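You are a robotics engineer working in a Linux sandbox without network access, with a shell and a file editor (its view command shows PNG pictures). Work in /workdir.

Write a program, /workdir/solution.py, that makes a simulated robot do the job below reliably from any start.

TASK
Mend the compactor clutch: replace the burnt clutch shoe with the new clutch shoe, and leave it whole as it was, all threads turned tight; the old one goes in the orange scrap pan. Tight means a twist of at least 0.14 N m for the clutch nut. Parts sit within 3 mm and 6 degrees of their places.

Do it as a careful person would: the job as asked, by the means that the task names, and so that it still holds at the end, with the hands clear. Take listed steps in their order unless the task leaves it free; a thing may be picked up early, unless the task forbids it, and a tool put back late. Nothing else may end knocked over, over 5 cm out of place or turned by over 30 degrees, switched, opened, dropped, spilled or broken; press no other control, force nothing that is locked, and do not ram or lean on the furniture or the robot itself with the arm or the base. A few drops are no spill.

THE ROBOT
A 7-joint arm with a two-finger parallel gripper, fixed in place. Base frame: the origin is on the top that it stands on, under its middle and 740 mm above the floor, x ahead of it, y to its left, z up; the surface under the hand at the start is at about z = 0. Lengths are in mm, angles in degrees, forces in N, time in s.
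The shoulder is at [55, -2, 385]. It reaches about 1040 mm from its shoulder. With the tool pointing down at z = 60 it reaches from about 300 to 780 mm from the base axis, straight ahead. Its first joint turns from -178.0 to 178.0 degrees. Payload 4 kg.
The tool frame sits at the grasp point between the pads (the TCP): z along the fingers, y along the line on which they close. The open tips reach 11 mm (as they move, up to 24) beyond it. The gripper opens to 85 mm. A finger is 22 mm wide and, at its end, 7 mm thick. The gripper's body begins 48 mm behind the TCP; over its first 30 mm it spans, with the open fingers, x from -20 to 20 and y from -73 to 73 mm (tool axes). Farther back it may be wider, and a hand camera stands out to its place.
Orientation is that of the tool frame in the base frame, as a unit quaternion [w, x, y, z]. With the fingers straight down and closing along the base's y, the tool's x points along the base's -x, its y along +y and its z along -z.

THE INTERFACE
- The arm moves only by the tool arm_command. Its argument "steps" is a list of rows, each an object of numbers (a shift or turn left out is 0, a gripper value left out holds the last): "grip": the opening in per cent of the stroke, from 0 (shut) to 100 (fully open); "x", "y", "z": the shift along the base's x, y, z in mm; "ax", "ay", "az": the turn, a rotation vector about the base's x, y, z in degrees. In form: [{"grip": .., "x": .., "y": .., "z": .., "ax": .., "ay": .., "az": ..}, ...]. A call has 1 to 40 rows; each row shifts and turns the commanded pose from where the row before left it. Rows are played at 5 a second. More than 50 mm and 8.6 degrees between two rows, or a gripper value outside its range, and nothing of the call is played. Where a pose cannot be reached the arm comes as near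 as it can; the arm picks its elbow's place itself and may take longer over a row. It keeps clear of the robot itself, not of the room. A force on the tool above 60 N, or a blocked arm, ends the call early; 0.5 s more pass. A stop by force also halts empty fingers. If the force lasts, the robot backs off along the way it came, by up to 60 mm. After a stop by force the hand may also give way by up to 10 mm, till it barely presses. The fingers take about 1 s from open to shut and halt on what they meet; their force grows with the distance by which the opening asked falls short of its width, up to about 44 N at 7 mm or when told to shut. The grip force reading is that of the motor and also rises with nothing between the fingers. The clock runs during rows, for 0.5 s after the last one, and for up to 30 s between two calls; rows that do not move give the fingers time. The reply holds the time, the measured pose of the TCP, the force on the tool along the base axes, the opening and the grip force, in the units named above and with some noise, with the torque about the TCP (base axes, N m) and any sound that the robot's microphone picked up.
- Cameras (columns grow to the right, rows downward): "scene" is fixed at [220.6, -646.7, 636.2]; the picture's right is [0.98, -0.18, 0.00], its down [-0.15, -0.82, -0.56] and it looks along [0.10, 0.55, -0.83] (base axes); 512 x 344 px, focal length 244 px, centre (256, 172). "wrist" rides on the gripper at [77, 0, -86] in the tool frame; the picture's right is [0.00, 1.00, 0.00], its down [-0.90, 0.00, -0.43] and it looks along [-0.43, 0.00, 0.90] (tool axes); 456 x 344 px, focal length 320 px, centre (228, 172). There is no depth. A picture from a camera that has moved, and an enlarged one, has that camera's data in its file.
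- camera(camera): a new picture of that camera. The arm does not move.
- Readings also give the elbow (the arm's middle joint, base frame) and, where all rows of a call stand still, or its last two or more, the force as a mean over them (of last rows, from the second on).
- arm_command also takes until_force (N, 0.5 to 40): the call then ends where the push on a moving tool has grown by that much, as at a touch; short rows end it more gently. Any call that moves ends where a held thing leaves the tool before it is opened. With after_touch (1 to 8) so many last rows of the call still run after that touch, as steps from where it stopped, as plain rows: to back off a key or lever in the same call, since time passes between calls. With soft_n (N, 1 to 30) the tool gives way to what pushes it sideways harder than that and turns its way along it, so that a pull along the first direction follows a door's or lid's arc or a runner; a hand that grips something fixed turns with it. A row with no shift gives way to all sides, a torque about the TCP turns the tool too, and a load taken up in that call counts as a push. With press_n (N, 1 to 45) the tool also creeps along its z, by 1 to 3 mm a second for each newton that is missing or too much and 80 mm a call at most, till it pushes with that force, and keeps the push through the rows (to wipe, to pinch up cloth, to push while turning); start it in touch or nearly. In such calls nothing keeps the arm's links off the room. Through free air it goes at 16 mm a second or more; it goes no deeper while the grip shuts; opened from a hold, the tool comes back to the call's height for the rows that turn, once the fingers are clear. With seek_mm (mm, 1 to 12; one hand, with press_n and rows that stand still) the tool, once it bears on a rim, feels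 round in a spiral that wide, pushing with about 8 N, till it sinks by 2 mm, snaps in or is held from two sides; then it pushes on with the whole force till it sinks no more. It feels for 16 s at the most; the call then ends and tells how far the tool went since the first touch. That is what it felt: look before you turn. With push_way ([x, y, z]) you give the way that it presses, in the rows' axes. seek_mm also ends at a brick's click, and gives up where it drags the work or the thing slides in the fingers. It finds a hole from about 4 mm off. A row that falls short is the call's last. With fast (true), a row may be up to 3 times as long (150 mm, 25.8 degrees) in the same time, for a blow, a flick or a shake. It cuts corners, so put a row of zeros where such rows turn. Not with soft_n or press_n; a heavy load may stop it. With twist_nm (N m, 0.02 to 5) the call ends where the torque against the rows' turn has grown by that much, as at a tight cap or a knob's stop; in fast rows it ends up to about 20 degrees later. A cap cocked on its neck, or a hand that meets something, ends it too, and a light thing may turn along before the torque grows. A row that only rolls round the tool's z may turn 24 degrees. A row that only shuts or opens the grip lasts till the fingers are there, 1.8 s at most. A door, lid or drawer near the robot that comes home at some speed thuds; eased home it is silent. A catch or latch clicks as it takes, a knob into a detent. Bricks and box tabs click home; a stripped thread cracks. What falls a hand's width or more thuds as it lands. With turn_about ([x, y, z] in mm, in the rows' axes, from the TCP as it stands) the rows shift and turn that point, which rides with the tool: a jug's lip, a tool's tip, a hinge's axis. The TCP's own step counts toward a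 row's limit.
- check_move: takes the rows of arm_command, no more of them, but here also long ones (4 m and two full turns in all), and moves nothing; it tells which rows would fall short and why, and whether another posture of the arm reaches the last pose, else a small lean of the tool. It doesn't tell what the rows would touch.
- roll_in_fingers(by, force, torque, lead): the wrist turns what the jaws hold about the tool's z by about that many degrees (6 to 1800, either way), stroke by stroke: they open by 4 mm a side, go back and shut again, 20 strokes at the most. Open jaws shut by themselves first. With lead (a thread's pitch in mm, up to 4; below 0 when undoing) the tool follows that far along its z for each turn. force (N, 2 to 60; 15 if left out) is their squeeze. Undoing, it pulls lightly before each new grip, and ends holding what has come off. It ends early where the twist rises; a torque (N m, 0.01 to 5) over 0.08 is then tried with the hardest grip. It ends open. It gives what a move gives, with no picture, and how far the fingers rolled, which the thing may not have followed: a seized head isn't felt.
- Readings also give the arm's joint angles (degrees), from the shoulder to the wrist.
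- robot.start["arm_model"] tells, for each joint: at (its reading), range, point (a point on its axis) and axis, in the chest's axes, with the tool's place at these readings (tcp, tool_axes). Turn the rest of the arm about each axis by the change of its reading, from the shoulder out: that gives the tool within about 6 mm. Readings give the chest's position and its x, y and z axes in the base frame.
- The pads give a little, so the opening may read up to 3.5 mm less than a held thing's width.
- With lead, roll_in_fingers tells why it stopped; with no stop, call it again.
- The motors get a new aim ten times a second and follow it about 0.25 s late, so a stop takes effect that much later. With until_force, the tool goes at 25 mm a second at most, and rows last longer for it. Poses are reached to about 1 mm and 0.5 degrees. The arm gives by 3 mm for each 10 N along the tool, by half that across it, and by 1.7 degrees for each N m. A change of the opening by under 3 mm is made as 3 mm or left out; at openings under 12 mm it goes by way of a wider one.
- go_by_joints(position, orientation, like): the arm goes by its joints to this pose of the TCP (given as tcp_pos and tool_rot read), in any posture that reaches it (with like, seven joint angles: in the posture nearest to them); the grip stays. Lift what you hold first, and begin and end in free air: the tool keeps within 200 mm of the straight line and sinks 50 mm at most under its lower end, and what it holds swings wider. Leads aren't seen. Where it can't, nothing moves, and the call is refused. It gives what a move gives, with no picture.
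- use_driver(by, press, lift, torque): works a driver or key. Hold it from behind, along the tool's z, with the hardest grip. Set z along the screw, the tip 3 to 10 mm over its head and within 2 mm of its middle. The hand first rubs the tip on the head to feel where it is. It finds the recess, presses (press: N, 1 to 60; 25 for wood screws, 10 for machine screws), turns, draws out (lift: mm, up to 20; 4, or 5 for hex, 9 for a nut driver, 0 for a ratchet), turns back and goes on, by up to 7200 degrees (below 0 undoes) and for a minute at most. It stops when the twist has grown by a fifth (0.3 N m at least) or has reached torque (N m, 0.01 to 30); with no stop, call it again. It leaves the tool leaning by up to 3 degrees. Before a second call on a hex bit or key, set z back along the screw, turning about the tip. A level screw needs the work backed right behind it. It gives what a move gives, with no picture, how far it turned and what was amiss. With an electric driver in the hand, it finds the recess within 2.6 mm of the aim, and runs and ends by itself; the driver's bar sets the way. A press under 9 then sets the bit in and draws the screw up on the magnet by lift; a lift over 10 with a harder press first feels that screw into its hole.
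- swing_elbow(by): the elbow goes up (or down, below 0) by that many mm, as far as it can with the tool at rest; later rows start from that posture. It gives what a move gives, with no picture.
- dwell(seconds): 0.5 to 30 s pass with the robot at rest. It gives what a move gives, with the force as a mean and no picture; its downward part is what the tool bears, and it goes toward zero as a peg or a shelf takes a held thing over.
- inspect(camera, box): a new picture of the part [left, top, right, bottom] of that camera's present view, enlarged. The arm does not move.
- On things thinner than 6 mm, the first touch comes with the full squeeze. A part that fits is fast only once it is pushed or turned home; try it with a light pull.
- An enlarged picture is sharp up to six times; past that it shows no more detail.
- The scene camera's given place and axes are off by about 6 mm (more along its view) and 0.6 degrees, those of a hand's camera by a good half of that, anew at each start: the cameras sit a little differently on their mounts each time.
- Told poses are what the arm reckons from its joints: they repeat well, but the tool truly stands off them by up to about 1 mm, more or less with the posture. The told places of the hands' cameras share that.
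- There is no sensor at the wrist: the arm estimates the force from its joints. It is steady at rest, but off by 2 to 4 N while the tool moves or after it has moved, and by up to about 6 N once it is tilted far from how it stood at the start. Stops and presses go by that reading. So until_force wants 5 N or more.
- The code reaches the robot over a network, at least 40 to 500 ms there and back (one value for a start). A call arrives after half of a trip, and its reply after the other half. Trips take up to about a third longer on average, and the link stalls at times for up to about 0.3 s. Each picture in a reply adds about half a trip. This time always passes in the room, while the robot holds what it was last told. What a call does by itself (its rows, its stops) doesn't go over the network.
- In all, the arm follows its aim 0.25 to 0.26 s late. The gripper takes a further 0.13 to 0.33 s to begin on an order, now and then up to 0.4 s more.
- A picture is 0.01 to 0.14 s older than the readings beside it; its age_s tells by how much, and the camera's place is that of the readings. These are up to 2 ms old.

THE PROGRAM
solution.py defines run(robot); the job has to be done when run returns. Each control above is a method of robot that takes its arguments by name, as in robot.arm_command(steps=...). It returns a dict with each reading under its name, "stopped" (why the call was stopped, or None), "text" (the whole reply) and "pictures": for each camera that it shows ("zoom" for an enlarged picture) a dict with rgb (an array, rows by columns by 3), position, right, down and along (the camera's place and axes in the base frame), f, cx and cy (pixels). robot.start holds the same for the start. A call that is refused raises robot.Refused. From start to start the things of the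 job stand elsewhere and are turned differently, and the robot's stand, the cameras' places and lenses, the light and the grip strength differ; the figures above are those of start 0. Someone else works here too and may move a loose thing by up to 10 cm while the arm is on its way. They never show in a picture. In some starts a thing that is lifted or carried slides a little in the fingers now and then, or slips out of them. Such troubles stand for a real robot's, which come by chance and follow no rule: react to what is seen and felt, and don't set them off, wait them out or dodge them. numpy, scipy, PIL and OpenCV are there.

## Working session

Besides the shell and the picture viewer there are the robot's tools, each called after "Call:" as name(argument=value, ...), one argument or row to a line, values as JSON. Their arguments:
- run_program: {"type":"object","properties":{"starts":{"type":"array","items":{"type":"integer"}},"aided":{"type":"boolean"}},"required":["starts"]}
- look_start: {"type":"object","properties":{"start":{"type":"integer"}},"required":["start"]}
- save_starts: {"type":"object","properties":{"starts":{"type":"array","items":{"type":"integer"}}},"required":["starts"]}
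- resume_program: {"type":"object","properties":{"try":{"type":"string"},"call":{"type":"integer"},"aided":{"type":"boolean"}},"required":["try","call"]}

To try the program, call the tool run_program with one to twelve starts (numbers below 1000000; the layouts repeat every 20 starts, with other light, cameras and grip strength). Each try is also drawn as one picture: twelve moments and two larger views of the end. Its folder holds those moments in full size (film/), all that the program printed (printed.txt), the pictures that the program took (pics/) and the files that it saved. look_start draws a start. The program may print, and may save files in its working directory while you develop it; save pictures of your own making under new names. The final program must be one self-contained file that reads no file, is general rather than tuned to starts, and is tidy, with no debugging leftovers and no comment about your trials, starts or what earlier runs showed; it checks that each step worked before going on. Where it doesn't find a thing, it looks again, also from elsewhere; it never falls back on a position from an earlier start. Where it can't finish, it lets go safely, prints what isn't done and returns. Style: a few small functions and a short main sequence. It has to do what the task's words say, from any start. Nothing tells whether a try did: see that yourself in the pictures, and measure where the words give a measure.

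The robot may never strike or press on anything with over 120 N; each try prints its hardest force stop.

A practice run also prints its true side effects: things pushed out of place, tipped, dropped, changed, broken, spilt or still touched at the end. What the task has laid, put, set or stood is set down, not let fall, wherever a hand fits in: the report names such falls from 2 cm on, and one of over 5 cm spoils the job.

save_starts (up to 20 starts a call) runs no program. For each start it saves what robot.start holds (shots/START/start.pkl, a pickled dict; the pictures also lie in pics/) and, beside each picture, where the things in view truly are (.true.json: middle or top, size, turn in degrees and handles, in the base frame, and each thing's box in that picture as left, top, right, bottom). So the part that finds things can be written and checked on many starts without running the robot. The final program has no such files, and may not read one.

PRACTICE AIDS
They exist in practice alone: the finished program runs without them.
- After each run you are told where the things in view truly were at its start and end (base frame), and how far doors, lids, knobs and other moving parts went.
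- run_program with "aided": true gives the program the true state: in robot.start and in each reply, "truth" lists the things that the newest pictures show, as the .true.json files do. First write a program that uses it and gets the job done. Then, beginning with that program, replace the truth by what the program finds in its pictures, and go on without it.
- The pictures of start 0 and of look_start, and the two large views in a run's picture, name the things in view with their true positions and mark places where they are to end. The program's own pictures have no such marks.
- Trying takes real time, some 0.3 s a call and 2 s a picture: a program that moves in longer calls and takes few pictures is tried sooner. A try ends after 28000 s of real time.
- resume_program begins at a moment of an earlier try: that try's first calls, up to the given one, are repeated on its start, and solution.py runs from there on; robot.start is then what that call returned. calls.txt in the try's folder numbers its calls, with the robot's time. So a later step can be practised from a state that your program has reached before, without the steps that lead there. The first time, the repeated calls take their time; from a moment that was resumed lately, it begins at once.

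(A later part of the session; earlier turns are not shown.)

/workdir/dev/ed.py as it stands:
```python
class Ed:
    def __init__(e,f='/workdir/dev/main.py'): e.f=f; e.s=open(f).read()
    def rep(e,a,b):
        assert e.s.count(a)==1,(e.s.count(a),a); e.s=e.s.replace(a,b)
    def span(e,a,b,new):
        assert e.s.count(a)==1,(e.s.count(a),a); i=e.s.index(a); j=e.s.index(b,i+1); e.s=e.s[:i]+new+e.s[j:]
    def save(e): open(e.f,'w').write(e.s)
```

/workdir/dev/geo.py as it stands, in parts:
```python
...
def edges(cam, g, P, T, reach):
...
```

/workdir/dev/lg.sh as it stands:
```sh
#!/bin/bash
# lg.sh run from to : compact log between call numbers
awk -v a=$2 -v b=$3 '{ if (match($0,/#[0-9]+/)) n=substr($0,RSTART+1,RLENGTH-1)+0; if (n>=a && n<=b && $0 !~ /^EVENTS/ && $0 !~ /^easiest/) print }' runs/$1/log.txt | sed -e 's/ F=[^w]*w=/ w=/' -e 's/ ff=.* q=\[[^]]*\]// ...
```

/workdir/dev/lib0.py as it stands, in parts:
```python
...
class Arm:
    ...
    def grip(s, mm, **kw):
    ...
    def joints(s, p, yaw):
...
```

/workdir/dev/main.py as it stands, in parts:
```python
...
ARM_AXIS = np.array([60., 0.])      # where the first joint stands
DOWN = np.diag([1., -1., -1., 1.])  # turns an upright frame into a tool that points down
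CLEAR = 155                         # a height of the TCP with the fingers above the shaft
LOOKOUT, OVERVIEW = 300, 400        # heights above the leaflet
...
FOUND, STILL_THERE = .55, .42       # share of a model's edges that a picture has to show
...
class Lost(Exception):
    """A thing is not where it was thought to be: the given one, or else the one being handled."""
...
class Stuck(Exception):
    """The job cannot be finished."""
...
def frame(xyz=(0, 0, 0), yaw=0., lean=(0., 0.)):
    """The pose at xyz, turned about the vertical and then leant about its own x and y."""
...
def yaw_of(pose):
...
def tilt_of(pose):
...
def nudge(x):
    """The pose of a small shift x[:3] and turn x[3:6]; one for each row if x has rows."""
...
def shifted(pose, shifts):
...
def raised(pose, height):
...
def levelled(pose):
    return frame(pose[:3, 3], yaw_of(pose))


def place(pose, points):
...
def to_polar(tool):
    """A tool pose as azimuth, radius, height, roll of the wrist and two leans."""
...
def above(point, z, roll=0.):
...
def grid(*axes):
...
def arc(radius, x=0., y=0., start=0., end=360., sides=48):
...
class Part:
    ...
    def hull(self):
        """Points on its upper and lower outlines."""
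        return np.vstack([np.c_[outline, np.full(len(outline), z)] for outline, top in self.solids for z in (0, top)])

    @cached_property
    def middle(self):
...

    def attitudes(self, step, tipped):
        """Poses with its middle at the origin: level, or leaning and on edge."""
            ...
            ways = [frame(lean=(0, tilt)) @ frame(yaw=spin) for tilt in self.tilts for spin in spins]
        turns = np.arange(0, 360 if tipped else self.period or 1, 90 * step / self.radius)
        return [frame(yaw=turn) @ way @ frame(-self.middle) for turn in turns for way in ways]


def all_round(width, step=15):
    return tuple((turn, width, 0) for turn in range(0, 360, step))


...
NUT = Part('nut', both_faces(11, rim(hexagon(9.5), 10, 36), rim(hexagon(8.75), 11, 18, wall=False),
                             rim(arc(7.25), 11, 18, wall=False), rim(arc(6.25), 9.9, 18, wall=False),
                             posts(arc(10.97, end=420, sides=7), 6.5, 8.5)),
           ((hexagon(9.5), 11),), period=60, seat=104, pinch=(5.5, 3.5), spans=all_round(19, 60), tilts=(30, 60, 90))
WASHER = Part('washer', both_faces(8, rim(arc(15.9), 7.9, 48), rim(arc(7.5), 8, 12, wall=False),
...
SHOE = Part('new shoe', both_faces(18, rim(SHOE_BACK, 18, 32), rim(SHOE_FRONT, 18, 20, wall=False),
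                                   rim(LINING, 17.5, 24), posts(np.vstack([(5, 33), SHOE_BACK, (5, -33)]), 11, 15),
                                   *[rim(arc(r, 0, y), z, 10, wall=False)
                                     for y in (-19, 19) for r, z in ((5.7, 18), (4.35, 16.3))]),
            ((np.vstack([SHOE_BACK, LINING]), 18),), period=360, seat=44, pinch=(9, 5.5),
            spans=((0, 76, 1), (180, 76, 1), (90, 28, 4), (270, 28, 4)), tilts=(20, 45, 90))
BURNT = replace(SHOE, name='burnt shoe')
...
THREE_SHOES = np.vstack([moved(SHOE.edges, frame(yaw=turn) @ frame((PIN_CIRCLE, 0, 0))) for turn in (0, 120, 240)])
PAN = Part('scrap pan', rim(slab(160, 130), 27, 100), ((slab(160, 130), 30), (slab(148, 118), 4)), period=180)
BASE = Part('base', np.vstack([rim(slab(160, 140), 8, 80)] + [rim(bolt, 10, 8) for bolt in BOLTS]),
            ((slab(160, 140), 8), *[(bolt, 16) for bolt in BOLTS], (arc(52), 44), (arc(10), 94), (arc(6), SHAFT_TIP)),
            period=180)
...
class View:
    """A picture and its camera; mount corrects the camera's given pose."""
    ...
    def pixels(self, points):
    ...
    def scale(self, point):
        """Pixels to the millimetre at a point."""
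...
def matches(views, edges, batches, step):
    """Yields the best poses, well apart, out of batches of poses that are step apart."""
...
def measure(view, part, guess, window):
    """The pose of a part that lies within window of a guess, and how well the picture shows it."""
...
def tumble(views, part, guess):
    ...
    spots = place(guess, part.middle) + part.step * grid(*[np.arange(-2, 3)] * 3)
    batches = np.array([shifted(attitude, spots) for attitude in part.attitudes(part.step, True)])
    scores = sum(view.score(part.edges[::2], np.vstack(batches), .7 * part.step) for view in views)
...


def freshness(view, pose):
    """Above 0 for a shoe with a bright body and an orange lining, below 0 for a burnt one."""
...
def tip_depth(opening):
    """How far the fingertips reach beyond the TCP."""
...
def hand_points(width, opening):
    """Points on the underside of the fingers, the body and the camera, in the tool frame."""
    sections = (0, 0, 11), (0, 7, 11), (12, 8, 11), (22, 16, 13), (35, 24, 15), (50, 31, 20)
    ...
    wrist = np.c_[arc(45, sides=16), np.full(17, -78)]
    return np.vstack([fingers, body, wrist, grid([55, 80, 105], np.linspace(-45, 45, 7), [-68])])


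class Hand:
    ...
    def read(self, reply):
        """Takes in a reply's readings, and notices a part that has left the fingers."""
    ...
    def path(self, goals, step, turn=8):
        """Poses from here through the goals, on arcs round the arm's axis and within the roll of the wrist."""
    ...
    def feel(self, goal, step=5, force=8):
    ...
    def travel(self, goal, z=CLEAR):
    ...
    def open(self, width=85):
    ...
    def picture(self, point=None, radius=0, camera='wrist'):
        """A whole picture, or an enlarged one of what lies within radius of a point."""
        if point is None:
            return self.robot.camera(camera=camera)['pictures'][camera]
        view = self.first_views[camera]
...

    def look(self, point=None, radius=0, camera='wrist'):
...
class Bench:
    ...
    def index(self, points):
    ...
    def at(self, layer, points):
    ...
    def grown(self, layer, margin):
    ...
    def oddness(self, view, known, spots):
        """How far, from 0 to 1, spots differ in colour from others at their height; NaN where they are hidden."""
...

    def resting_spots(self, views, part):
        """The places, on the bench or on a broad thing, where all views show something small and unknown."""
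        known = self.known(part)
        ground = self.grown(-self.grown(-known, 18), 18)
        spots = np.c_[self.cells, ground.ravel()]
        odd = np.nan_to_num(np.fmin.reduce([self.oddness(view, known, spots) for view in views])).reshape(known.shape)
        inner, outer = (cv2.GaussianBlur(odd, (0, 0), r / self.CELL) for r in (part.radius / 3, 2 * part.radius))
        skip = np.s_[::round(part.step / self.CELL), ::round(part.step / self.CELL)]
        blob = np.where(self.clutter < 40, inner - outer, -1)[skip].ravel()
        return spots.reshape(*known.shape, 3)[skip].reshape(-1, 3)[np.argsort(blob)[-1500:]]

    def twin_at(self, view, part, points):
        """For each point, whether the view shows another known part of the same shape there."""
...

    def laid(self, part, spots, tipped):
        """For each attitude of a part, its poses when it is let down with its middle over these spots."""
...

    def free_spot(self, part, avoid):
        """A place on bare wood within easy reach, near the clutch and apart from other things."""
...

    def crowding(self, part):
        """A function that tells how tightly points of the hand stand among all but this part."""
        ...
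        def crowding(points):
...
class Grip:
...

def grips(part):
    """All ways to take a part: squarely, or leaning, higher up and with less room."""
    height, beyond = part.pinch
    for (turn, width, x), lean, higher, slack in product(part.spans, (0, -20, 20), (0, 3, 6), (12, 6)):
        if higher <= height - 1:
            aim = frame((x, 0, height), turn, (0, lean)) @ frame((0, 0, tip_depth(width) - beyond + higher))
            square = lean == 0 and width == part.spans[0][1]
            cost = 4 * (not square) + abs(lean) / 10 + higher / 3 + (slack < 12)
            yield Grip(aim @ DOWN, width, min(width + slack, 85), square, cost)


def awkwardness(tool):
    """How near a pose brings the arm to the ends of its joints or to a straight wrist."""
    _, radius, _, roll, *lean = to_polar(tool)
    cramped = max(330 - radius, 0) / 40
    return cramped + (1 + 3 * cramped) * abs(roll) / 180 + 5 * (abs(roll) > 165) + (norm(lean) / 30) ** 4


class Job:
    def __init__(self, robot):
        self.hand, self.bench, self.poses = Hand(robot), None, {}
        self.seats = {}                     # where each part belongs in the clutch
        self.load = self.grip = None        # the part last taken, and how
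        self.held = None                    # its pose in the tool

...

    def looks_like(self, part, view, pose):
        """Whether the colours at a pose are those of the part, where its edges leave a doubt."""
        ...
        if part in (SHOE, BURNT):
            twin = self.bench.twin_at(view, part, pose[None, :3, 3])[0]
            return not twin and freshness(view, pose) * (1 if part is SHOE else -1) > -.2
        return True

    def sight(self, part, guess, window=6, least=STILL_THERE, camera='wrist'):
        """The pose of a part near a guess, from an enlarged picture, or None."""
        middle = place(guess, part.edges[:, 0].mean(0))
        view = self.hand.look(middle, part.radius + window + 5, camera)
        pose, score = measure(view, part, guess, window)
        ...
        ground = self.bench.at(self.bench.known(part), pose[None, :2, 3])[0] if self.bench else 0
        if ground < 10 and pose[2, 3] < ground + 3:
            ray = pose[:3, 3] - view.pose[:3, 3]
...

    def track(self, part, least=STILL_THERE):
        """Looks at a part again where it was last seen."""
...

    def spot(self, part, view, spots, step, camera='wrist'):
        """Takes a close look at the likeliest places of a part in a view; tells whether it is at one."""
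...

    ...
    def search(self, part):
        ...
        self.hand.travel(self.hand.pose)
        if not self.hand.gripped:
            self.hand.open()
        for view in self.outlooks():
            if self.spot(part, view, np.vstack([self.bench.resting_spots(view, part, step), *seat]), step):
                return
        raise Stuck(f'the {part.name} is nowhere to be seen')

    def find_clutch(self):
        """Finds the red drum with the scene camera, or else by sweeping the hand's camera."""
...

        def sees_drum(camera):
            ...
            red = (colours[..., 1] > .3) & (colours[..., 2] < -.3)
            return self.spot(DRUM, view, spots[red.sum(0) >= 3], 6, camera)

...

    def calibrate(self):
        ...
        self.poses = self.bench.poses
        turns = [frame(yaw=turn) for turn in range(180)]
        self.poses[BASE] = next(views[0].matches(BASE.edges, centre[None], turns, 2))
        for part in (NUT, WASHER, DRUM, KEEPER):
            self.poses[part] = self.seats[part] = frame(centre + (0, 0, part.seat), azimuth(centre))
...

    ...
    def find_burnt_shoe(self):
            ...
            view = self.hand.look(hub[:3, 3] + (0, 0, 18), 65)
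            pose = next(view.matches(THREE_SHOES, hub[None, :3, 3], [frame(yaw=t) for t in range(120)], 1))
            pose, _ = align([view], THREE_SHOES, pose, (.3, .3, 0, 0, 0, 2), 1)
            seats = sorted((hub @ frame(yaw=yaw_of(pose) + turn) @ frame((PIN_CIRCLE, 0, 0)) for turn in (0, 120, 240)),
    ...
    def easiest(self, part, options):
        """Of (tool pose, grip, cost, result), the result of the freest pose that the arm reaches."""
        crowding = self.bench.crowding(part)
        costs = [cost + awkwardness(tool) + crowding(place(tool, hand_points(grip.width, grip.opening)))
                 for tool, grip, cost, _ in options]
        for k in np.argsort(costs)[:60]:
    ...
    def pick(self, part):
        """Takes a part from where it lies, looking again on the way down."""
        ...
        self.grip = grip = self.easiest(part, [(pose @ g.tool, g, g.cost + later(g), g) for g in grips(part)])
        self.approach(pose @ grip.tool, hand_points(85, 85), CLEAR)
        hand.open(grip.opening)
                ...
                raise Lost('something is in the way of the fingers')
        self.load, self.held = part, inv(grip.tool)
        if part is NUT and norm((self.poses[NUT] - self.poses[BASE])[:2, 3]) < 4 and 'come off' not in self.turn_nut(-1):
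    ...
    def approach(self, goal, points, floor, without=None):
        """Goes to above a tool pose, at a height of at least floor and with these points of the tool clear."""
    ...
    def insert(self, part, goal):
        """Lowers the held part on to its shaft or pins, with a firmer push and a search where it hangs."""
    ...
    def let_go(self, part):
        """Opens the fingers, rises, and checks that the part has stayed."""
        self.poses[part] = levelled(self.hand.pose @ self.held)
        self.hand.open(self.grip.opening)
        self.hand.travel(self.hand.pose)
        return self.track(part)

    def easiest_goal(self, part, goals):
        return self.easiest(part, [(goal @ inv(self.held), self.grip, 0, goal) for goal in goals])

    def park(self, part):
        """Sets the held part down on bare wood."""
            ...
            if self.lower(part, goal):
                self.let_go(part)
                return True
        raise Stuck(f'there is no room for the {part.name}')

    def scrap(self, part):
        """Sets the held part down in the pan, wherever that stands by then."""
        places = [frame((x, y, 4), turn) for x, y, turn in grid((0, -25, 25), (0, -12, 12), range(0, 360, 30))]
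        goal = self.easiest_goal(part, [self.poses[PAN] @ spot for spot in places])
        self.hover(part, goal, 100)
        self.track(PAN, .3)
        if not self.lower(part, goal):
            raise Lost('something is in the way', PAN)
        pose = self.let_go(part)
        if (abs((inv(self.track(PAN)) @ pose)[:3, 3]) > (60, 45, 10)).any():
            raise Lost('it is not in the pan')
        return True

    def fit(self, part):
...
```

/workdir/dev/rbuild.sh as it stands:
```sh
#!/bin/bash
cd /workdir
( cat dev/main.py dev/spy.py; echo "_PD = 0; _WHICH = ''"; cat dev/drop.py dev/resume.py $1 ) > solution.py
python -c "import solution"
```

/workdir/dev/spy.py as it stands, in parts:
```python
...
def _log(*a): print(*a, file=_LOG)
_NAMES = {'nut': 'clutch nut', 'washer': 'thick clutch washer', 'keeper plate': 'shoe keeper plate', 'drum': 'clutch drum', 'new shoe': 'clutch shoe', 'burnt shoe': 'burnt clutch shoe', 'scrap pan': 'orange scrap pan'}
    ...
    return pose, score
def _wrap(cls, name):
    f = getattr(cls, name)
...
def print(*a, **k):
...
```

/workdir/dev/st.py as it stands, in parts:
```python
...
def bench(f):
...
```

View /workdir/dev/a.png

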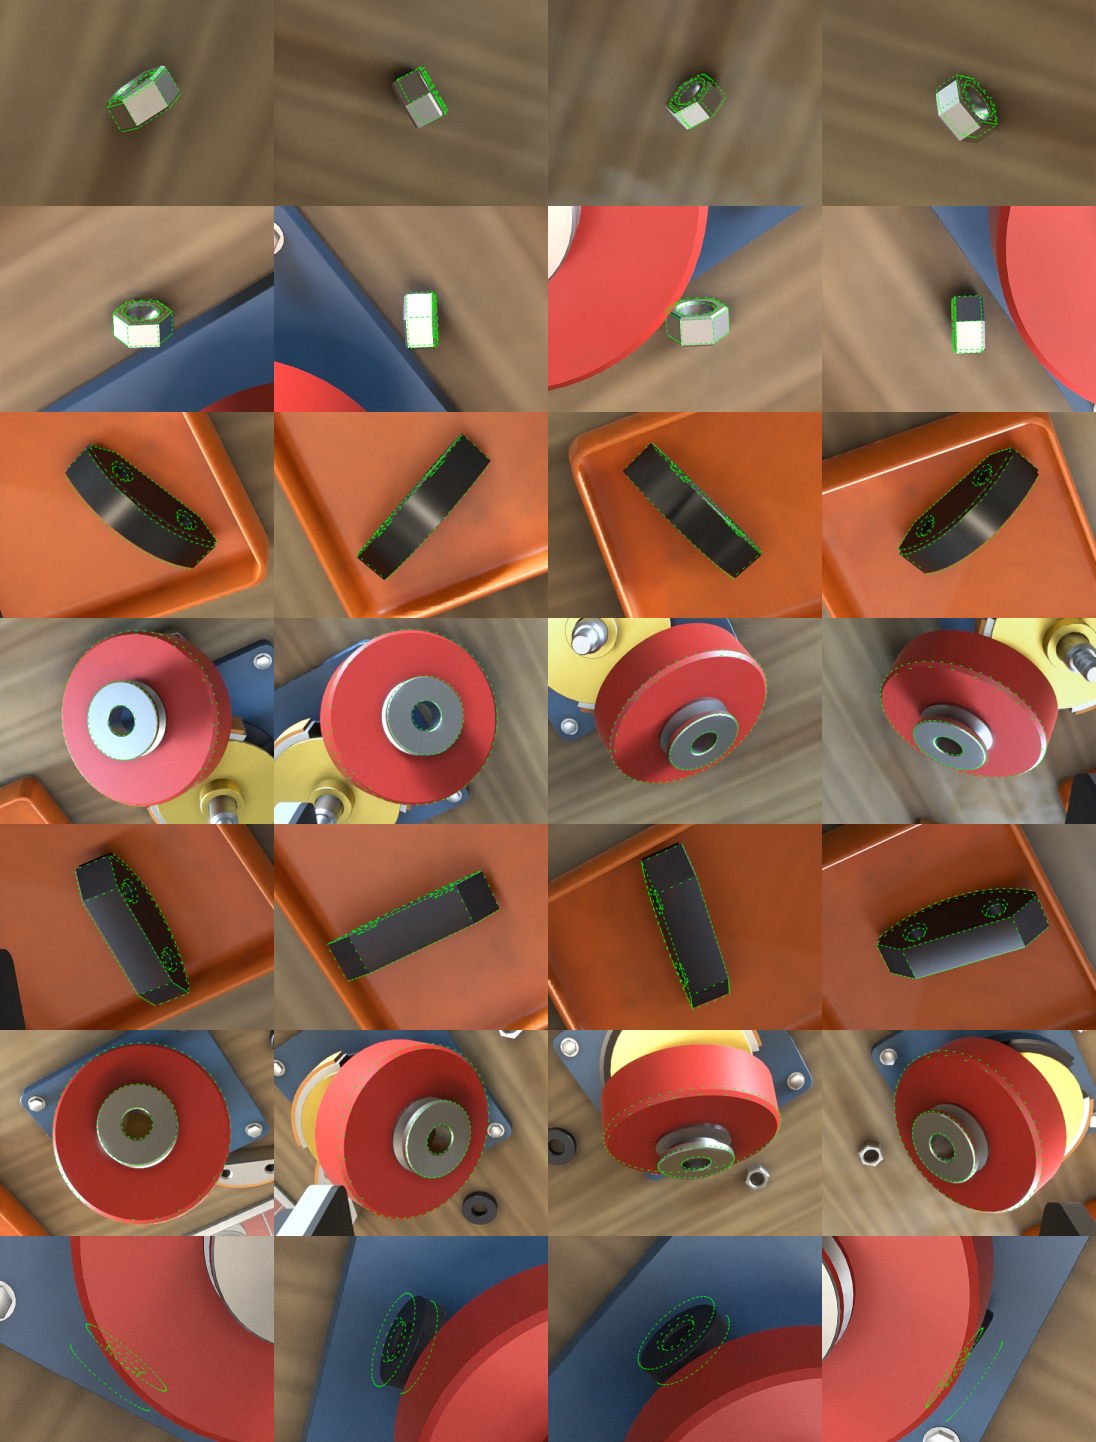

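```bash
cd /workdir && cat > /tmp/e.py <<'EOF'
import sys; sys.path.insert(0,'/workdir/dev')
from ed import Ed
e=Ed()
e.rep('''        """Points on its upper and lower outlines."""
        return np.vstack([np.c_[outline, np.full(len(outline), z)] for outline, top in self.solids for z in (0, top)])
''','''        """The corners of its upper and lower outlines."""
        return np.array([(x, y, z) for outline, top in self.solids for z in (0, top)
                         for x, y in cv2.approxPolyDP(np.float32(outline), .5, True)[:, 0]])

    def bottom(self, pose):
        return place(pose, self.hull)[:, 2].min()
''')
e.rep("    def attitudes(self, step, tipped):","    def attitudes(self, tipped=False):")
e.rep("90 * step / self.radius)\n        return [frame(yaw=turn) @ way","90 * self.step / self.radius)\n        return [frame(yaw=turn) @ way")
e.rep("part.attitudes(part.step, True)","part.attitudes(True)")
e.rep("spans=all_round(19, 60), tilts","spans=all_round(19, 60) + all_round(22, 60, 30), tilts")
e.rep("def all_round(width, step=15):\n    return tuple((turn, width, 0) for turn in range(0, 360, step))","def all_round(width, step=15, first=0):\n    return tuple((turn, width, 0) for turn in range(first, 360, step))")
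e.rep('''    return np.vstack([fingers, body, wrist, grid([55, 80, 105], np.linspace(-45, 45, 7), [-68])])
''','''    points = np.vstack([fingers, body, wrist, grid([55, 80, 105], np.linspace(-45, 45, 7), [-68])])
    return np.vstack([points - (0, 0, back) for back in (0, 50, 100)])
''')
e.rep('"""Points on the underside of the fingers, the body and the camera, in the tool frame."""','"""Points under the fingers, the body and the camera, and on their way in, in the tool frame."""')
e.rep("        if point is None:\n            return self.robot.camera","        if not radius:\n            return self.robot.camera")
e.span("    def resting_spots","    def twin_at",'''    def resting_spots(self, views, part):
        """Places in the views where a part may lie, beginning with those that show an unknown thing of its size."""
        known = self.known(part)
        spots = np.c_[self.cells, self.grown(-self.grown(-known, 18), 18).ravel()]
        odd = np.fmin.reduce([self.oddness(view, known, spots) for view in views])
        inner, outer = (cv2.GaussianBlur(np.nan_to_num(odd).reshape(known.shape), (0, 0), radius / self.CELL).ravel()
                        for radius in (part.radius / 3, 2 * part.radius))
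        likely = ~np.isnan(odd) & ((inner > .15) | (spots[:, 2] > 0)) & (self.clutter.ravel() < 40)
        likely &= ~(self.index(spots) % round(part.step / self.CELL)).any(1)
        return spots[likely][np.argsort((outer - inner)[likely])]

''')
e.span("    def laid","    def free_spot",'''    def laid(self, part, spots, tipped=False):
        """For each attitude of a part, its poses when it is let down with its middle over these spots."""
        heights = self.known(part)
        for attitude in part.attitudes(tipped):
            rest = spots[:, 2] + part.middle[2]
            if tipped:
                rest = np.max([self.at(heights, spots + point) - point[2] for point in place(attitude, part.hull)], 0)
            yield shifted(attitude, np.c_[spots[:, :2], rest])

''')
e.span("    def twin_at","    def laid",'''    def twin_at(self, view, part, pose):
        """Whether the view shows another known part of the same shape at a pose."""
        twins = [at[:3, 3] for other, at in self.poses.items() if other is not part and other.edges is part.edges]
        return any(norm(view.pixels(pose[:3, 3]) - view.pixels(twin)) < 14 * view.scale(twin) for twin in twins)

''')
e.span("def grips(part):","class Job:",'''def grips(part):
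    """All ways to take a part: squarely, or pitched about the line of the fingers, higher up and with less room."""
    height, beyond = part.pinch
    flange = part.solids[0][1] + 1 if len(part.solids) > 1 else -np.inf
    pitches = 0, -20, 20, -35, 35, -50, 50, -70, 70, -90, 90
    for (turn, width, x), pitch, higher, slack in product(part.spans, pitches, (0, 3, 6), (12, 6)):
        depth = beyond + 4 * np.sin(np.radians(pitch)) ** 2 - higher
        tool = frame((x, 0, height), turn, (0, pitch)) @ frame((0, 0, tip_depth(width) - depth)) @ DOWN
        if depth > -1 and place(tool, grid((-11, 11), [0], [tip_depth(width)]))[:, 2].min() > flange:
            square = pitch == 0 and width == part.spans[0][1]
            cost = 4 * (not square) + abs(pitch) / 10 + higher / 3 + (slack < 12)
            yield Grip(tool, width, min(width + slack, 85), square, cost)


def awkwardness(tool):
    """How near a pose brings the arm to its full stretch, to the ends of its joints or to a straight wrist."""
    _, radius, _, roll, *lean = to_polar(tool)
    cramped = max(330 - radius, 0) / 40
    stretched = max(norm(place(tool, (0, 0, -310)) - (*ARM_AXIS, 385)) - 670, 0) / 15
    return (cramped + stretched ** 2 + (1 + 3 * cramped) * abs(roll) / 180 + 5 * (abs(roll) > 165)
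            + (norm(lean) / 30) ** 4)


''')
e.rep('''            twin = self.bench.twin_at(view, part, pose[None, :3, 3])[0]
            return not twin and freshness(view, pose) * (1 if part is SHOE else -1) > -.2
''','''            coloured = tilt_of(pose) > 25 or freshness(view, pose) * (1 if part is SHOE else -1) > -.2
            return coloured and not self.bench.twin_at(view, part, pose)
''')
e.rep("        if ground < 10 and pose[2, 3] < ground + 3:","        if ground < 10 and pose[2, 3] < ground + 3 and tilt_of(pose) < 8:")
e.span("    def spot(self","    def find_clutch",'''    def spot(self, part, view, batches, camera='wrist'):
        """Takes a close look at the likeliest of these poses in a view; tells whether the part is at one."""
        for guess in islice(matches([view], part.edges[::2], batches, part.step), 4):
            pose = self.sight(part, guess, 2 * part.step, FOUND, camera)
            if pose is not None:
                self.poses[part] = pose
                return True
        return False

    def spot_tipped(self, part, views):
        """Looks from all sides at the likeliest places of a part that leans or stands on edge."""
        batches = self.bench.laid(part, self.bench.resting_spots(views, part)[:1000], True)
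        for guess in islice(matches(views, part.edges[::2], batches, part.step), 2):
            close = list(self.look_around(place(guess, part.middle), LOOKOUT, part.radius + 14))
            pose, score = tumble(close, part, guess)
            if score > FOUND and self.looks_like(part, close[0], pose):
                self.poses[part] = pose
                return True
        return False

    def look_around(self, point, z, radius=0):
        for roll in (-135, -45, 45, 135):
            self.hand.travel(above(point, z, roll) @ frame((.3 * z, 0, 0)))
            yield self.hand.look(point, radius)

    def outlooks(self):
        """Rounds of views of the bench: from where the hand is, then from higher up and from other places."""
        centre, here = self.poses[BASE][:3, 3], self.hand.pose[:3, 3]
        yield [self.hand.look()]
        yield self.look_around(here, LOOKOUT)
        yield self.look_around(centre, OVERVIEW)
        for point in centre[:2] + arc(170, sides=6)[:6]:
            if self.bench.at(self.bench.clutter, point[None]) == 0:
                yield self.look_around(point, LOOKOUT)

    def search(self, part):
        """Finds a part wherever and however it lies."""
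        seat = [(*place(self.seats[part], part.middle)[:2], part.seat)] if part in self.seats else []
        self.hand.travel(self.hand.pose)
        if not self.hand.gripped:
            self.hand.open()
        for outlook in self.outlooks():
            views = []
            for view in outlook:
                views.append(view)
                if self.spot(part, view, self.bench.laid(part, np.vstack([self.bench.resting_spots([view], part), *seat]))):
                    return
            if len(views) > 1 and self.spot_tipped(part, views):
                return
        raise Stuck(f'the {part.name} is nowhere to be seen')

''')
e.rep("spots[red.sum(0) >= 3], 6, camera)","[shifted(frame(), spots[red.sum(0) >= 3])], camera)")
e.rep('''        turns = [frame(yaw=turn) for turn in range(180)]
        self.poses[BASE] = next(views[0].matches(BASE.edges, centre[None], turns, 2))
''','''        turns = np.array([frame(centre, turn) for turn in range(180)])
        self.poses[BASE] = next(matches(views[:1], BASE.edges, [turns], 2))
''')
e.rep("            pose = next(view.matches(THREE_SHOES, hub[None, :3, 3], [frame(yaw=t) for t in range(120)], 1))\n",
      "            pose = next(matches([view], THREE_SHOES, [np.array([hub @ frame(yaw=t) for t in range(120)])], 1))\n")
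e.rep('''        crowding = self.bench.crowding(part)
''','''        crowding = self.bench.crowding(part)
        options = [option for option in options if tilt_of(option[0] @ DOWN) < 56]
''')
e.span("        self.approach(pose @ grip.tool, hand_points(85, 85), CLEAR)","        self.load, self.held = part",'''        tool = pose @ grip.tool
        self.approach(tool @ frame((0, 0, (CLEAR - tool[2, 3]) / tool[2, 2])), hand_points(85, 85), CLEAR)
        hand.open(grip.opening)
        for back in (0,) if pose[2, 3] > 40 and tilt_of(pose) < 8 else (50, 0, 0):
            if not hand.feel(self.track(part) @ grip.tool @ frame((0, 0, -back))):
                raise Lost('something is in the way of the fingers')
''')
e.rep('''        self.poses[part] = levelled(self.hand.pose @ self.held)
        self.hand.open(self.grip.opening)
''','''        pose = self.hand.pose @ self.held
        self.poses[part] = frame((*pose[:2, 3], part.bottom(pose)), yaw_of(pose))
        self.hand.open(self.grip.opening)
''')
e.span("    def easiest_goal","    def park",'''    def easiest_goal(self, part, places):
        """The easiest pose for the held part at one of these places; held aslant, it may be left to settle flat."""
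        options = []
        for tilt in (0,) if self.grip.square else (0, -20, 20, -40, 40):
            tipped = nudge(np.r_[0, 0, 0, tilt * self.grip.tool[:3, 1]])
            for goal in places @ raised(tipped, -part.bottom(tipped)):
                tool = goal @ inv(self.held)
                cost = abs(tilt) * part.radius / 250 + abs(to_polar(tool)[3] - self.hand.joints[6]) / 120
                options.append((tool, self.grip, cost, goal))
        return self.easiest(part, options)

''')
e.rep('''        pose = self.let_go(part)
        if (abs((inv(self.track(PAN)) @ pose)[:3, 3]) > (60, 45, 10)).any():
            raise Lost('it is not in the pan')
        return True
''','''        self.let_go(part)
        if not self.in_pan(part):
            raise Lost('it is not in the pan')
        return True

    def in_pan(self, part):
        def inside(pan):
            return (abs(place(inv(pan) @ self.poses[part], part.middle)) < (70, 55, 28)).all()
        return inside(self.poses[PAN]) and inside(self.track(PAN))
''')
e.rep('''                if not self.hand.gripped:
                    self.pick(part)
''','''                if not self.hand.gripped:
                    if part is BURNT and self.in_pan(part):
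                        return
                    self.pick(part)
''')
e.rep("        middle = place(guess, part.edges[:, 0].mean(0))\n        view = self.hand.look(middle, part.radius","        view = self.hand.look(place(guess, part.middle), part.radius")
e.save()
e=Ed('/workdir/dev/spy.py')
e.rep("def _wrap(cls, name):",'''_tumble = tumble
def tumble(views, part, guess):
    pose, score = _tumble(views, part, guess); tr = ''
    L = [t for t in _TRUTH[0] or [] if t['name'] == _NAMES.get(part.name) and 'centre' in t]
    if L: tr = 'TRUE %s t%s' % (L[0]['centre'], L[0]['tilt'])
    _log('  #%d tumble %s %s t%.0f guess %s score %.2f %s' % (_N[0], part.name, place(pose, part.middle), tilt_of(pose), place(guess, part.middle), score, tr)); _EV.append('#%d tumble %.2f' % (_N[0], score))
    return pose, score
def _wrap(cls, name):''')
e.rep("(pose[:3, 3], yaw_of","(pose[:3, 3], yaw_of") if False else None
e.save()
EOF
python /tmp/e.py && python dev/t6.py 2>&1 | tail -30; dev/rbuild.sh
```

```text
nut     nut_on        35 max xy,z,tilt,yaw [0.24 0.43 0.   0.29] bad 0 score 0.86 0.21s
nut     nut_held      35 max xy,z,tilt,yaw [0.45 0.59 0.   0.59] bad 0 score 0.82 0.21s
nut     nut_held2     35 max xy,z,tilt,yaw [1.05 1.5  0.   0.64] bad 4 score 0.79 0.24s
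nut     nut_at        35 max xy,z,tilt,yaw [0.45 0.62 0.   0.47] bad 0 score 0.89 0.23s
nut     nut_hover     35 max xy,z,tilt,yaw [0.27 0.5  0.   0.47] bad 0 score 0.82 0.24s
washer  washer_on     35 max xy,z,tilt,yaw [0.27 0.44 0.   0.  ] bad 0 score 0.69 0.11s
washer  washer_held   35 max xy,z,tilt,yaw [0.6  0.89 0.   0.  ] bad 0 score 0.84 0.12s
washer  washer_held2  35 max xy,z,tilt,yaw [0.6  0.81 0.   0.  ] bad 1 score 0.69 0.12s
washer  washer_at     35 max xy,z,tilt,yaw [0.21 0.27 0.   0.  ] bad 0 score 0.81 0.10s
washer  washer_hover  35 max xy,z,tilt,yaw [0.12 0.21 0.   0.  ] bad 0 score 0.86 0.10s
keeper  plate_on      35 max xy,z,tilt,yaw [0.19 0.34 0.   0.  ] bad 0 score 0.75 0.08s
keeper  plate_held    35 max xy,z,tilt,yaw [0.38 0.36 0.   0.  ] bad 0 score 0.72 0.09s
keeper  plate_held2   35 max xy,z,tilt,yaw [0.26 0.37 0.   0.  ] bad 0 score 0.73 0.10s
keeper  plate_at      35 max xy,z,tilt,yaw [0.3  0.34 0.   0.  ] bad 0 score 0.70 0.09s
keeper  plate_hover   35 max xy,z,tilt,yaw [0.37 0.44 0.   0.  ] bad 0 score 0.76 0.09s
drum    drum_on       35 max xy,z,tilt,yaw [0.06 0.12 0.   0.  ] bad 0 score 0.87 0.09s
drum    drum_held     35 max xy,z,tilt,yaw [0.14 0.13 0.   0.  ] bad 0 score 0.78 0.09s
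drum    drum_held2    35 max xy,z,tilt,yaw [0.17 0.14 0.   0.  ] bad 0 score 0.78 0.09s
drum    drum_at       35 max xy,z,tilt,yaw [0.12 0.08 0.   0.  ] bad 0 score 0.82 0.09s
drum    drum_hover    35 max xy,z,tilt,yaw [0.15 0.18 0.   0.  ] bad 0 score 0.84 0.09s
shoe    shoe_hover    30 max xy,z,tilt,yaw [0.1  0.19 0.   0.03] bad 0 score 0.89 0.22s
shoe    shoe_at       30 max xy,z,tilt,yaw [0.14 0.17 0.   0.08] bad 0 score 0.84 0.23s
shoe    shoe_held     30 max xy,z,tilt,yaw [0.38 0.48 0.   0.34] bad 0 score 0.83 0.27s
burnt   burnt_hover   35 max xy,z,tilt,yaw [0.1  0.16 0.   0.02] bad 0 score 0.64 0.22s
burnt   burnt_held    35 max xy,z,tilt,yaw [0.49 0.63 0.   0.1 ] bad 0 score 0.73 0.27s
pan     pan160        35 max xy,z,tilt,yaw [3.57 1.6  0.   0.51] bad 6 score 0.93 0.12s
pan     pan70         35 max xy,z,tilt,yaw [10.31  7.6   3.88  4.8 ] bad 16 score 0.51 0.13s
```

```bash
cd /workdir && cat > dev/t11.py <<'EOF'
import sys; sys.path.insert(0,'dev')
import importlib; m=importlib.import_module(sys.argv[1]); globals().update({k:v for k,v in vars(m).items() if not k.startswith('__')})
import ut, time, pickle
from ut import load,S,tru,tpose
M=pickle.load(open('dev/mount2.pkl','rb'))
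rng=np.random.default_rng(0)
for name,part,fs in (('nut',NUT,('nut_held','nut_held2','nut_on')),('shoe',SHOE,('shoe_held',))):
  for f in fs:
    E=[]
    for s in S:
        d=load(s,f)
        if d is None: continue
        t=tru(d,name,d['tcp']); p0=tpose(t[0],frame); p0[:2,3]+=M[s][1][:2,3]-tru(load(s,'cal0'),'drum')[0]['centre'][:2]
        v=View(d['pic'],M[s][0]); e=[]
        for k in range(8):
            g=p0@frame([*rng.uniform(-3,3,2),rng.uniform(-1,6) if 'held' in f else rng.uniform(-2,2)],rng.uniform(-20,20))
            e.append((measure(v,part,g,8)[0]-p0)[:3,3])
        e=np.array(e); E.append(np.r_[e.mean(0),e.std(0)[2]])
    print(f,' '.join('%s'%np.round(x,1) for x in E).replace('  ',' '))
EOF
python dev/t11.py main_v1 & python dev/t11.py main > /tmp/b.txt; wait; echo; cat /tmp/b.txt
```

```text
nut_held [-0.1 -0.9 0.3 0.1] [ 0.4 -0.2 -0.2 0.2] [ 0.3 -0.2 -0.2 0.1] [ 0.1 -0.1 0.3 0.1] [ 0.8 -0.3 0.3 0.4] [ 0.2 -0.5 -0.1 0.4] [ 0.2 -0.8 0.4 0.2]
nut_held2 [-0.4 -0.9 -0.1 0.2] [-0.3 -1.1 0.  0.2] [0.4 0.2 0.6 0.1] [-0.1 -0.5 0.1 0.2] [ 1.3 -0.5 0.4 0.3] [-0.3 -0.8 0.  0.4] [ 0.9 -0.3 0.1 0.2]
nut_on [ 0.2 -0.7 0.6 0.1] [ 0.4 -0.2 0.4 0.3] [-0.1 -0. -0.5 0.2] [-0.3 -0. -0.8 0.1] [ 0.4 -0.4 0.2 0.3] [ 0.2 -0.5 0.6 0.2] [-0.2 -0.1 -0.8 0.1]
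shoe_held [ 0.4 -1.1 0.2 0.1] [-0.6 0.8 0.8 0.2] [-0.6 0.5 0.7 0.1] [ 0.7 -0.8 0.2 0.2] [ 0.2 -1.  0.5 0. ] [ 0. -0.4 0.5 0. ]

nut_held [-0.1 -0.6 -0.2 0.2] [ 0.3 -0.1 -0.5 0.2] [ 0.2 -0.3 -0.3 0.1] [ 0. -0.2 0.1 0.1] [ 0.7 -0.1 -0.  0.2] [ 0.1 -0.3 -0.4 0.2] [ 0.2 -0.8 0.4 0.2]
nut_held2 [-0.4 -1.1 0.2 0.3] [-0.4 -1.1 -0.1 0.2] [0.3 0.2 0.6 0.2] [-0.3 -0.6 -0.1 0.2] [ 1.2 -0.3 0.  0.1] [-0.3 -0.8 0.1 0.6] [ 0.9 -0.4 -0.  0.2]
nut_on [ 0.2 -0.6 0.5 0.2] [ 0.2 -0.2 0.1 0.1] [-0.  0. -0.3 0.1] [-0.2 -0. -0.7 0.1] [ 0.4 -0.3 0.2 0.2] [ 0.3 -0.6 0.8 0.1] [ 0. -0.1 -0.5 0.1]
shoe_held [ 0.4 -1.2 0.4 0. ] [-0.6 0.8 0.8 0.1] [-0.6 0.5 0.8 0.1] [ 0.8 -0.9 0.3 0.2] [ 0.2 -1.1 0.6 0.1] [-0. -0.4 0.6 0.1]
```

Call:
resume_program(
  try="015_start0",
  call=56,
  aided=true,
)

```text
start 0: the program ran to its end; ended at 564 s after 144 calls; force stops 0; side effects: none; picture: runs/028_start0/film.png
truly, at the start (base frame, mm): clutch shoe middle [386.0, -422.0, 9.0], turned -71.0 degrees; clutch drum middle [219.0, -488.0, 71.0], turned 135.0 degrees; thick clutch washer middle [219.0, -488.0, 100.0], turned 135.0 degrees; clutch nut middle [219.0, -488.0, 109.0], turned 135.0 degrees; orange scrap pan top [294.0, -303.0, 4.0], turned 135.0 degrees; orange scrap pan middle [294.0, -303.0, 15.0], turned 135.0 degrees; clutch leaflet middle [62.0, -672.0, 133.0], turned 122.0 degrees
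truly, at the end (base frame, mm): clutch shoe middle [386.0, -422.0, 9.0], turned -71.0 degrees; clutch drum middle [219.0, -488.0, 71.0], turned 135.0 degrees; thick clutch washer middle [219.0, -488.0, 100.0], turned 135.0 degrees; clutch nut middle [127.0, -399.0, 5.0], turned -3.0 degrees; orange scrap pan top [294.0, -303.0, 4.0], turned 135.0 degrees; orange scrap pan middle [294.0, -303.0, 15.0], turned 135.0 degrees; clutch leaflet middle [62.0, -672.0, 133.0], turned 122.0 degrees
state 015_start0/state056.pkl 0.3
DONE nut park
#95 tumble 0.38; #103 tumble 0.44; #137 tumble 0.36; #145 tumble 0.34; #177 tumble 0.57; #56 found nut +121 t77; #178 nut grip w22 o34 t50 c11.0; #196 nut lower 2.9 cpu 42
```

Call:
resume_program(
  try="015_start11",
  call=54,
  aided=true,
)

```text
start 11: the program ran to its end; ended at 625 s after 201 calls; force stops 0; side effects: none; picture: runs/029_start11/film.png
truly, at the start (base frame, mm): clutch shoe middle [605.0, 32.0, 9.0], turned 56.0 degrees; clutch drum middle [500.0, 190.0, 71.0], turned 0.0 degrees; thick clutch washer middle [500.0, 190.0, 100.0], turned 0.0 degrees; clutch nut middle [500.0, 190.0, 109.0], turned 0.0 degrees; orange scrap pan top [730.0, 210.0, 4.0], turned 0.0 degrees; clutch leaflet middle [537.0, 406.0, 133.0], turned -1.0 degrees
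truly, at the end (base frame, mm): clutch shoe middle [605.0, 32.0, 9.0], turned 56.0 degrees; clutch drum middle [500.0, 190.0, 71.0], turned 0.0 degrees; thick clutch washer middle [500.0, 190.0, 100.0], turned 0.0 degrees; clutch nut middle [501.0, 72.0, 5.0], turned 30.0 degrees; orange scrap pan top [730.0, 210.0, 4.0], turned 0.0 degrees; clutch leaflet middle [537.0, 406.0, 133.0], turned -1.0 degrees; orange scrap pan middle [730.0, 210.0, 15.0], turned 0.0 degrees
state 015_start11/state054.pkl 0.3
nut: the fingers missed it
nut: the fingers missed it
nut: the nut has moved
nut: the nut has moved
DONE nut park
#93 tumble 0.71; #54 found nut +39 t89; #94 nut grip w22 o28 t70 c14.0; #146 tumble 0.71; #105 found nut +41 t91; #147 nut grip w22 o28 t50 c12.0; #199 tumble 0.66; #158 found nut +41 t91; #200 nut grip w19 o25 t90 c16.0; #221 found nut +5 t3; #227 nut grip w19 o31 t20 c7.0; #230 found nut +3 t0 cpu 53
```

Call:
resume_program(
  try="015_start10",
  call=99,
  aided=true,
)

```text
start 10: the program ran to its end; ended at 473 s after 65 calls; force stops 0; side effects: none; picture: runs/030_start10/film.png
truly, at the start (base frame, mm): clutch shoe middle [456.0, 283.0, 9.0], turned 67.0 degrees; clutch drum middle [500.0, 190.0, 71.0], turned 0.0 degrees; thick clutch washer middle [500.0, 190.0, 100.0], turned 0.0 degrees; clutch nut middle [500.0, 190.0, 109.0], turned 0.0 degrees; orange scrap pan top [730.0, 210.0, 4.0], turned 0.0 degrees; clutch leaflet middle [567.0, 429.0, 133.0], turned 1.0 degrees
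truly, at the end (base frame, mm): clutch shoe middle [500.0, 148.0, 53.0], turned -90.0 degrees; clutch shoe middle [537.0, 212.0, 53.0], turned 30.0 degrees; clutch shoe middle [456.0, 283.0, 9.0], turned 67.0 degrees; shoe keeper plate middle [500.0, 190.0, 69.0], turned 0.0 degrees; clutch drum middle [404.0, 28.0, 25.0], turned 114.0 degrees; thick clutch washer middle [369.0, 191.0, 4.0], turned 22.0 degrees; burnt clutch shoe middle [463.0, 212.0, 53.0], turned 150.0 degrees; orange scrap pan top [730.0, 210.0, 4.0], turned 0.0 degrees
state 015_start10/state099.pkl 0.2
DONE drum park
#138 tumble 0.87; #99 found drum +39 t47; #153 straighten cpu 13
```

```bash
cd /workdir && grep tumble runs/028_start0/log.txt | cut -c1-170 | head -5; dev/lg.sh 028_start0 177 200 190; echo; dev/lg.sh 029_start11 93 106 190;  dev/lg.sh 029_start11 146 158 190
```

```text
  #95 tumble nut [ 107.7 -380.8    7.5] t26 guess [ 103.6 -380.5   11. ] score 0.38 TRUE [108.0, -380.0, 10.0] t90
  #103 tumble nut [  39.4 -467.    16.2] t85 guess [  29.6 -458.5   11. ] score 0.44 TRUE [108.0, -380.0, 10.0] t90
  #137 tumble nut [ 108.2 -382.4    6.7] t27 guess [ 107.6 -378.5    9.5] score 0.36 TRUE [108.0, -380.0, 10.0] t90
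  #145 tumble nut [ 107.6 -383.2    7.3] t31 guess [ 101.6 -380.5   11. ] score 0.34 TRUE [108.0, -380.0, 10.0] t90
  #177 tumble nut [ 106.1 -383.1    7.3] t77 guess [ 111.6 -380.5    9.5] score 0.57 TRUE [108.0, -380.0, 10.0] t90
 #177 tumble nut [ 106.1 -383.1 7.3] t77 guess [ 111.6 -380.5 9.5] score 0.57 TRUE [108.0, -380.0, 10.0] t90
pick nut
 grip [-16.2 9.4 21.2] y150 t50.0 22 34 False 11.0
 #179 arm_ t=524 [32.1, -384.6, 300.6] roll=98 lean=[ -1.1 -26.9] w=85.2 
 #180 arm_ t=526 [31.8, -384.5, 154.3] roll=98 lean=[ -1.3 -26.4] w=85.2 
 #181 arm_ t=528 [31.7, -384.4, 154.8] roll=98 lean=[ -1.4 -26.3] w=34.4 
 #182 see nut [ 114.8 -381.3 3.2] y-146 t86.5 d=[ 3.3 1.5 -2.8] score 0.74 TRUE [108.0, -380.0, 10.0] foot 0.0 y89.0 t90
 #183 arm_* t=534 [66.1, -385.7, 62.6] roll=93 lean=[ 1. -36.2] w=34.4 
 #184 see nut [ 114.5 -381. 6.6] y-146 t86.5 d=[-0.3 0.3 3.4] score 0.70 TRUE [108.0, -380.0, 10.0] foot 0.0 y89.0 t90
 #185 arm_* t=538 [95.2, -383.3, 27.0] roll=90 lean=[ 1.6 -36.7] w=34.4 
 #186 see nut [ 114.1 -381.4 9.9] y-147 t89.6 d=[-0.4 -0.4 3.3] score 0.65 TRUE [108.0, -380.0, 10.0] foot 0.0 y89.0 t90
 #187 arm_* t=541 [92.4, -383.7, 29.1] roll=89 lean=[ 0.6 -39.7] w=34.4 
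 #188 arm_ t=542 [92.6, -383.7, 29.0] roll=89 lean=[ 0.6 -39.7] w=22.0 
park nut
 #190 arm_ t=544 [92.0, -383.4, 47.3] roll=89 lean=[ 0.5 -39.6] w=22.0 
 #191 arm_ t=546 [130.3, -400.8, 47.0] roll=80 lean=[-0.3 10. ] w=22.0 
 #192 arm_* t=548 [131.2, -400.4, 54.7] roll=80 lean=[0.2 9.8] w=22.0 
check_hold nut
 #193 see nut [ 132.8 -401. 27.9] y-145 t40.2 d=[ 2.2 -0.7 1.6] score 0.68 TRUE [126.0, -400.0, 29.0] foot 19.0 y0.0 t40
 hold [-2. 1.9 -0.2] y5 t1.8 True
 #194 arm_* t=550 [127.5, -399.6, 52.8] roll=76 lean=[ 1.6 10.4] w=22.0 
lower nut
 #195 arm_* t=552 [128.2, -400.9, 37.7] roll=76 lean=[1.6 9.9] w=22.0 
 #196 arm_* t=554 [128.6, -400.9, 35.8] roll=76 lean=[1.6 9.9] w=22.0 STOP:stopped in row 6: touch 
 lowered gap 2.9 True
 #197 arm_ t=555 [128.6, -400.9, 35.7] roll=76 lean=[1.6 9.9] w=34.4 
 #198 arm_ t=559 [128.5, -401.1, 154.3] roll=76 lean=[ 1.4 10.1] w=34.4 
 #199 see nut [ 128.2 -400. -0.3] y-153 t0.0 d=[-1.9 0.9 -3.2] score 0.85 TRUE [127.0, -399.0, 5.0] foot 0.0 y-3.0 t0
withdraw 
 #200 arm_ t=564 [128.1, -400.9, 299.9] roll=76 lean=[ 1.8 10.1] w=34.4 

 #93 tumble nut [509.6 106.4 8.4] t89 guess [511. 104. 9.5] score 0.71 TRUE [510.0, 107.0, 10.0] t90
pick nut
 grip [-18.9 10.9 13.5] y150 t70.0 22 28 False 14.0
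 #95 arm_ t=344 [480.3, 65.6, 300.2] roll=49 lean=[ -1.6 -19. ] w=85.1 
 #96 arm_ t=346 [479.6, 67.0, 154.5] roll=49 lean=[ -1.5 -19.1] w=85.1 
 #97 arm_ t=348 [479.3, 66.6, 154.8] roll=50 lean=[ -1.4 -19. ] w=28.3 
 #98 see nut [512.5 110.9 8.8] y-91 t88.8 d=[-0.1 -0.1 0.5] score 0.80 TRUE [510.0, 107.0, 10.0] foot -5.0 y148.0 t90
 #99 arm_* t=353 [497.0, 86.1, 78.1] roll=47 lean=[ -1.1 -18.7] w=28.3 
 #100 see nut [512.2 110.7 10.6] y-93 t88.8 d=[-0.3 -0.2 1.8] score 0.75 TRUE [510.0, 107.0, 10.0] foot -5.0 y148.0 t90
 #101 arm_* t=357 [504.7, 100.4, 33.4] roll=45 lean=[ 0.1 -19.1] w=28.3 
 #102 see nut [512.2 111.1 11.1] y-92 t88.8 d=[0.1 0.4 0.5] score 0.79 TRUE [510.0, 107.0, 10.0] foot -5.0 y148.0 t90
 #103 arm_* t=359 [505.0, 100.5, 33.4] roll=45 lean=[ 0.5 -18.8] w=28.3 
 #104 arm_ t=361 [505.0, 99.4, 39.9] roll=45 lean=[ 0.3 -19. ] w=11.2 
 #105 arm_ t=363 [505.4, 98.6, 41.6] roll=45 lean=[ 0.3 -19. ] w=22.7 
LOST in pick the fingers missed it
search nut
 #106 arm_ t=366 [505.6, 99.9, 147.0] roll=45 lean=[ 0.3 -19. ] w=22.7 
 #146 tumble nut [510.4 109.9 7.4] t91 guess [511. 108. 9.5] score 0.71 TRUE [511.0, 110.0, 10.0] t90
pick nut
 grip [-16.2 9.4 21.2] y150 t50.0 22 28 False 12.0
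 #148 arm_ t=435 [449.5, -3.0, 301.1] roll=56 lean=[ 4.3 -41. ] w=85.1 
 #149 arm_ t=437 [449.4, -2.2, 154.6] roll=56 lean=[ 4.1 -41. ] w=85.1 
 #150 arm_ t=439 [449.3, -2.3, 155.1] roll=56 lean=[ 4.1 -40.8] w=28.0 
 #151 see nut [513.8 113.7 11.3] y-93 t90.9 d=[ 0.4 -0.8 3.7] score 0.81 TRUE [511.0, 110.0, 10.0] foot -5.0 y148.0 t90
 #152 arm_* t=446 [485.7, 66.4, 66.0] roll=49 lean=[ 0.9 -41. ] w=28.0 
 #153 see nut [513.2 113.7 11.7] y-92 t90.9 d=[-0.6 -0. 0.4] score 0.73 TRUE [511.0, 110.0, 10.0] foot -5.0 y148.0 t90
 #154 arm_* t=449 [502.0, 95.8, 30.0] roll=46 lean=[ 0.9 -41. ] w=28.0 
 #155 see nut [513.3 113.8 10. ] y-91 t90.9 d=[ 0.2 0.1 -1.7] score 0.69 TRUE [511.0, 110.0, 10.0] foot -5.0 y148.0 t90
 #156 arm_* t=451 [502.9, 95.1, 28.5] roll=48 lean=[ -0.6 -40.7] w=28.0 
 #157 arm_ t=453 [504.7, 88.6, 33.4] roll=48 lean=[ -1.3 -40.8] w=10.1 
 #158 arm_ t=455 [504.1, 87.4, 35.3] roll=48 lean=[ -1.3 -40.8] w=22.1 
LOST in pick the fingers missed it
search nut
```

```bash
cd /workdir && cat > dev/t12.py <<'EOF'
import sys; sys.path.insert(0,'/workdir/dev')
from st import *; from PIL import Image; import time, re
def pic(run,n,mount):
    f=glob.glob(f'/workdir/runs/{run}/pics/{n:03d}_*.json')[0]; d=json.load(open(f)); d['rgb']=np.array(Image.open(f[:-4]+'png').convert('RGB')); return View(d,mount)
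def rounds(run,state):
    s,b=bench(f'/workdir/runs/{state}.pkl'); zs=sorted(int(f[-13:-10]) for f in glob.glob(f'/workdir/runs/{run}/pics/*_zoom.json'))
    for m in re.finditer(r'#(\d+) tumble (.*?) \[.*guess \[(.*?)\] score (\S+) (?:TRUE \[(.*?)\])?',open(f'/workdir/runs/{run}/log.txt').read()):
        n=int(m.group(1)); yield PARTS[m.group(2)],np.array(m.group(3).split(),float),np.array((m.group(5) or '0,0,0').split(','),float),[pic(run,k,s['mount']) for k in [z for z in zs if z<=n][-4:]]
if __name__=='__main__':
  ims=[]
  for run,state in (('028_start0','015_start0/state056'),('029_start11','015_start11/state054')):
    for part,g,c,V in rounds(run,state):
        t0=time.time(); p,sc=tumble(V,part,frame(g-part.middle)); print(run,(place(p,part.middle)-c).round(1),'t%.0f %.2f %.1fs'%(tilt_of(p),sc,time.time()-t0))
        if run<'029' and norm(g-c)<20: ims+=[ut.draw(v,part.edges,p,1,im=np.uint8(v.rgb)) for v in V]
  ut.tile([i[60:-60,90:-90] for i in ims],4,'/workdir/dev/a.png')
EOF
ls runs/028_start0/pics | tail -5; python dev/t12.py
```

```text
213_zoom.png
220_zoom.json
220_zoom.png
226_zoom.json
226_zoom.png
028_start0 [-1.   0.9 -2.7] t91 0.19 3.2s
028_start0 [-82.6 -80.4  -1.3] t93 0.00 2.9s
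028_start0 [ 1.2 -4.7  0.2] t91 0.20 2.9s
028_start0 [-2.7 -1.5 -1.6] t65 0.16 2.7s
028_start0 [-0.6 -2.4 -2.8] t93 0.00 3.2s
029_start11 [-0.2 -0.  -2.9] t93 0.40 2.9s
029_start11 [-4.2 -3.9 -2.8] t93 0.00 3.1s
029_start11 [-0.1 -3.5 -0.4] t92 0.32 3.6s
```

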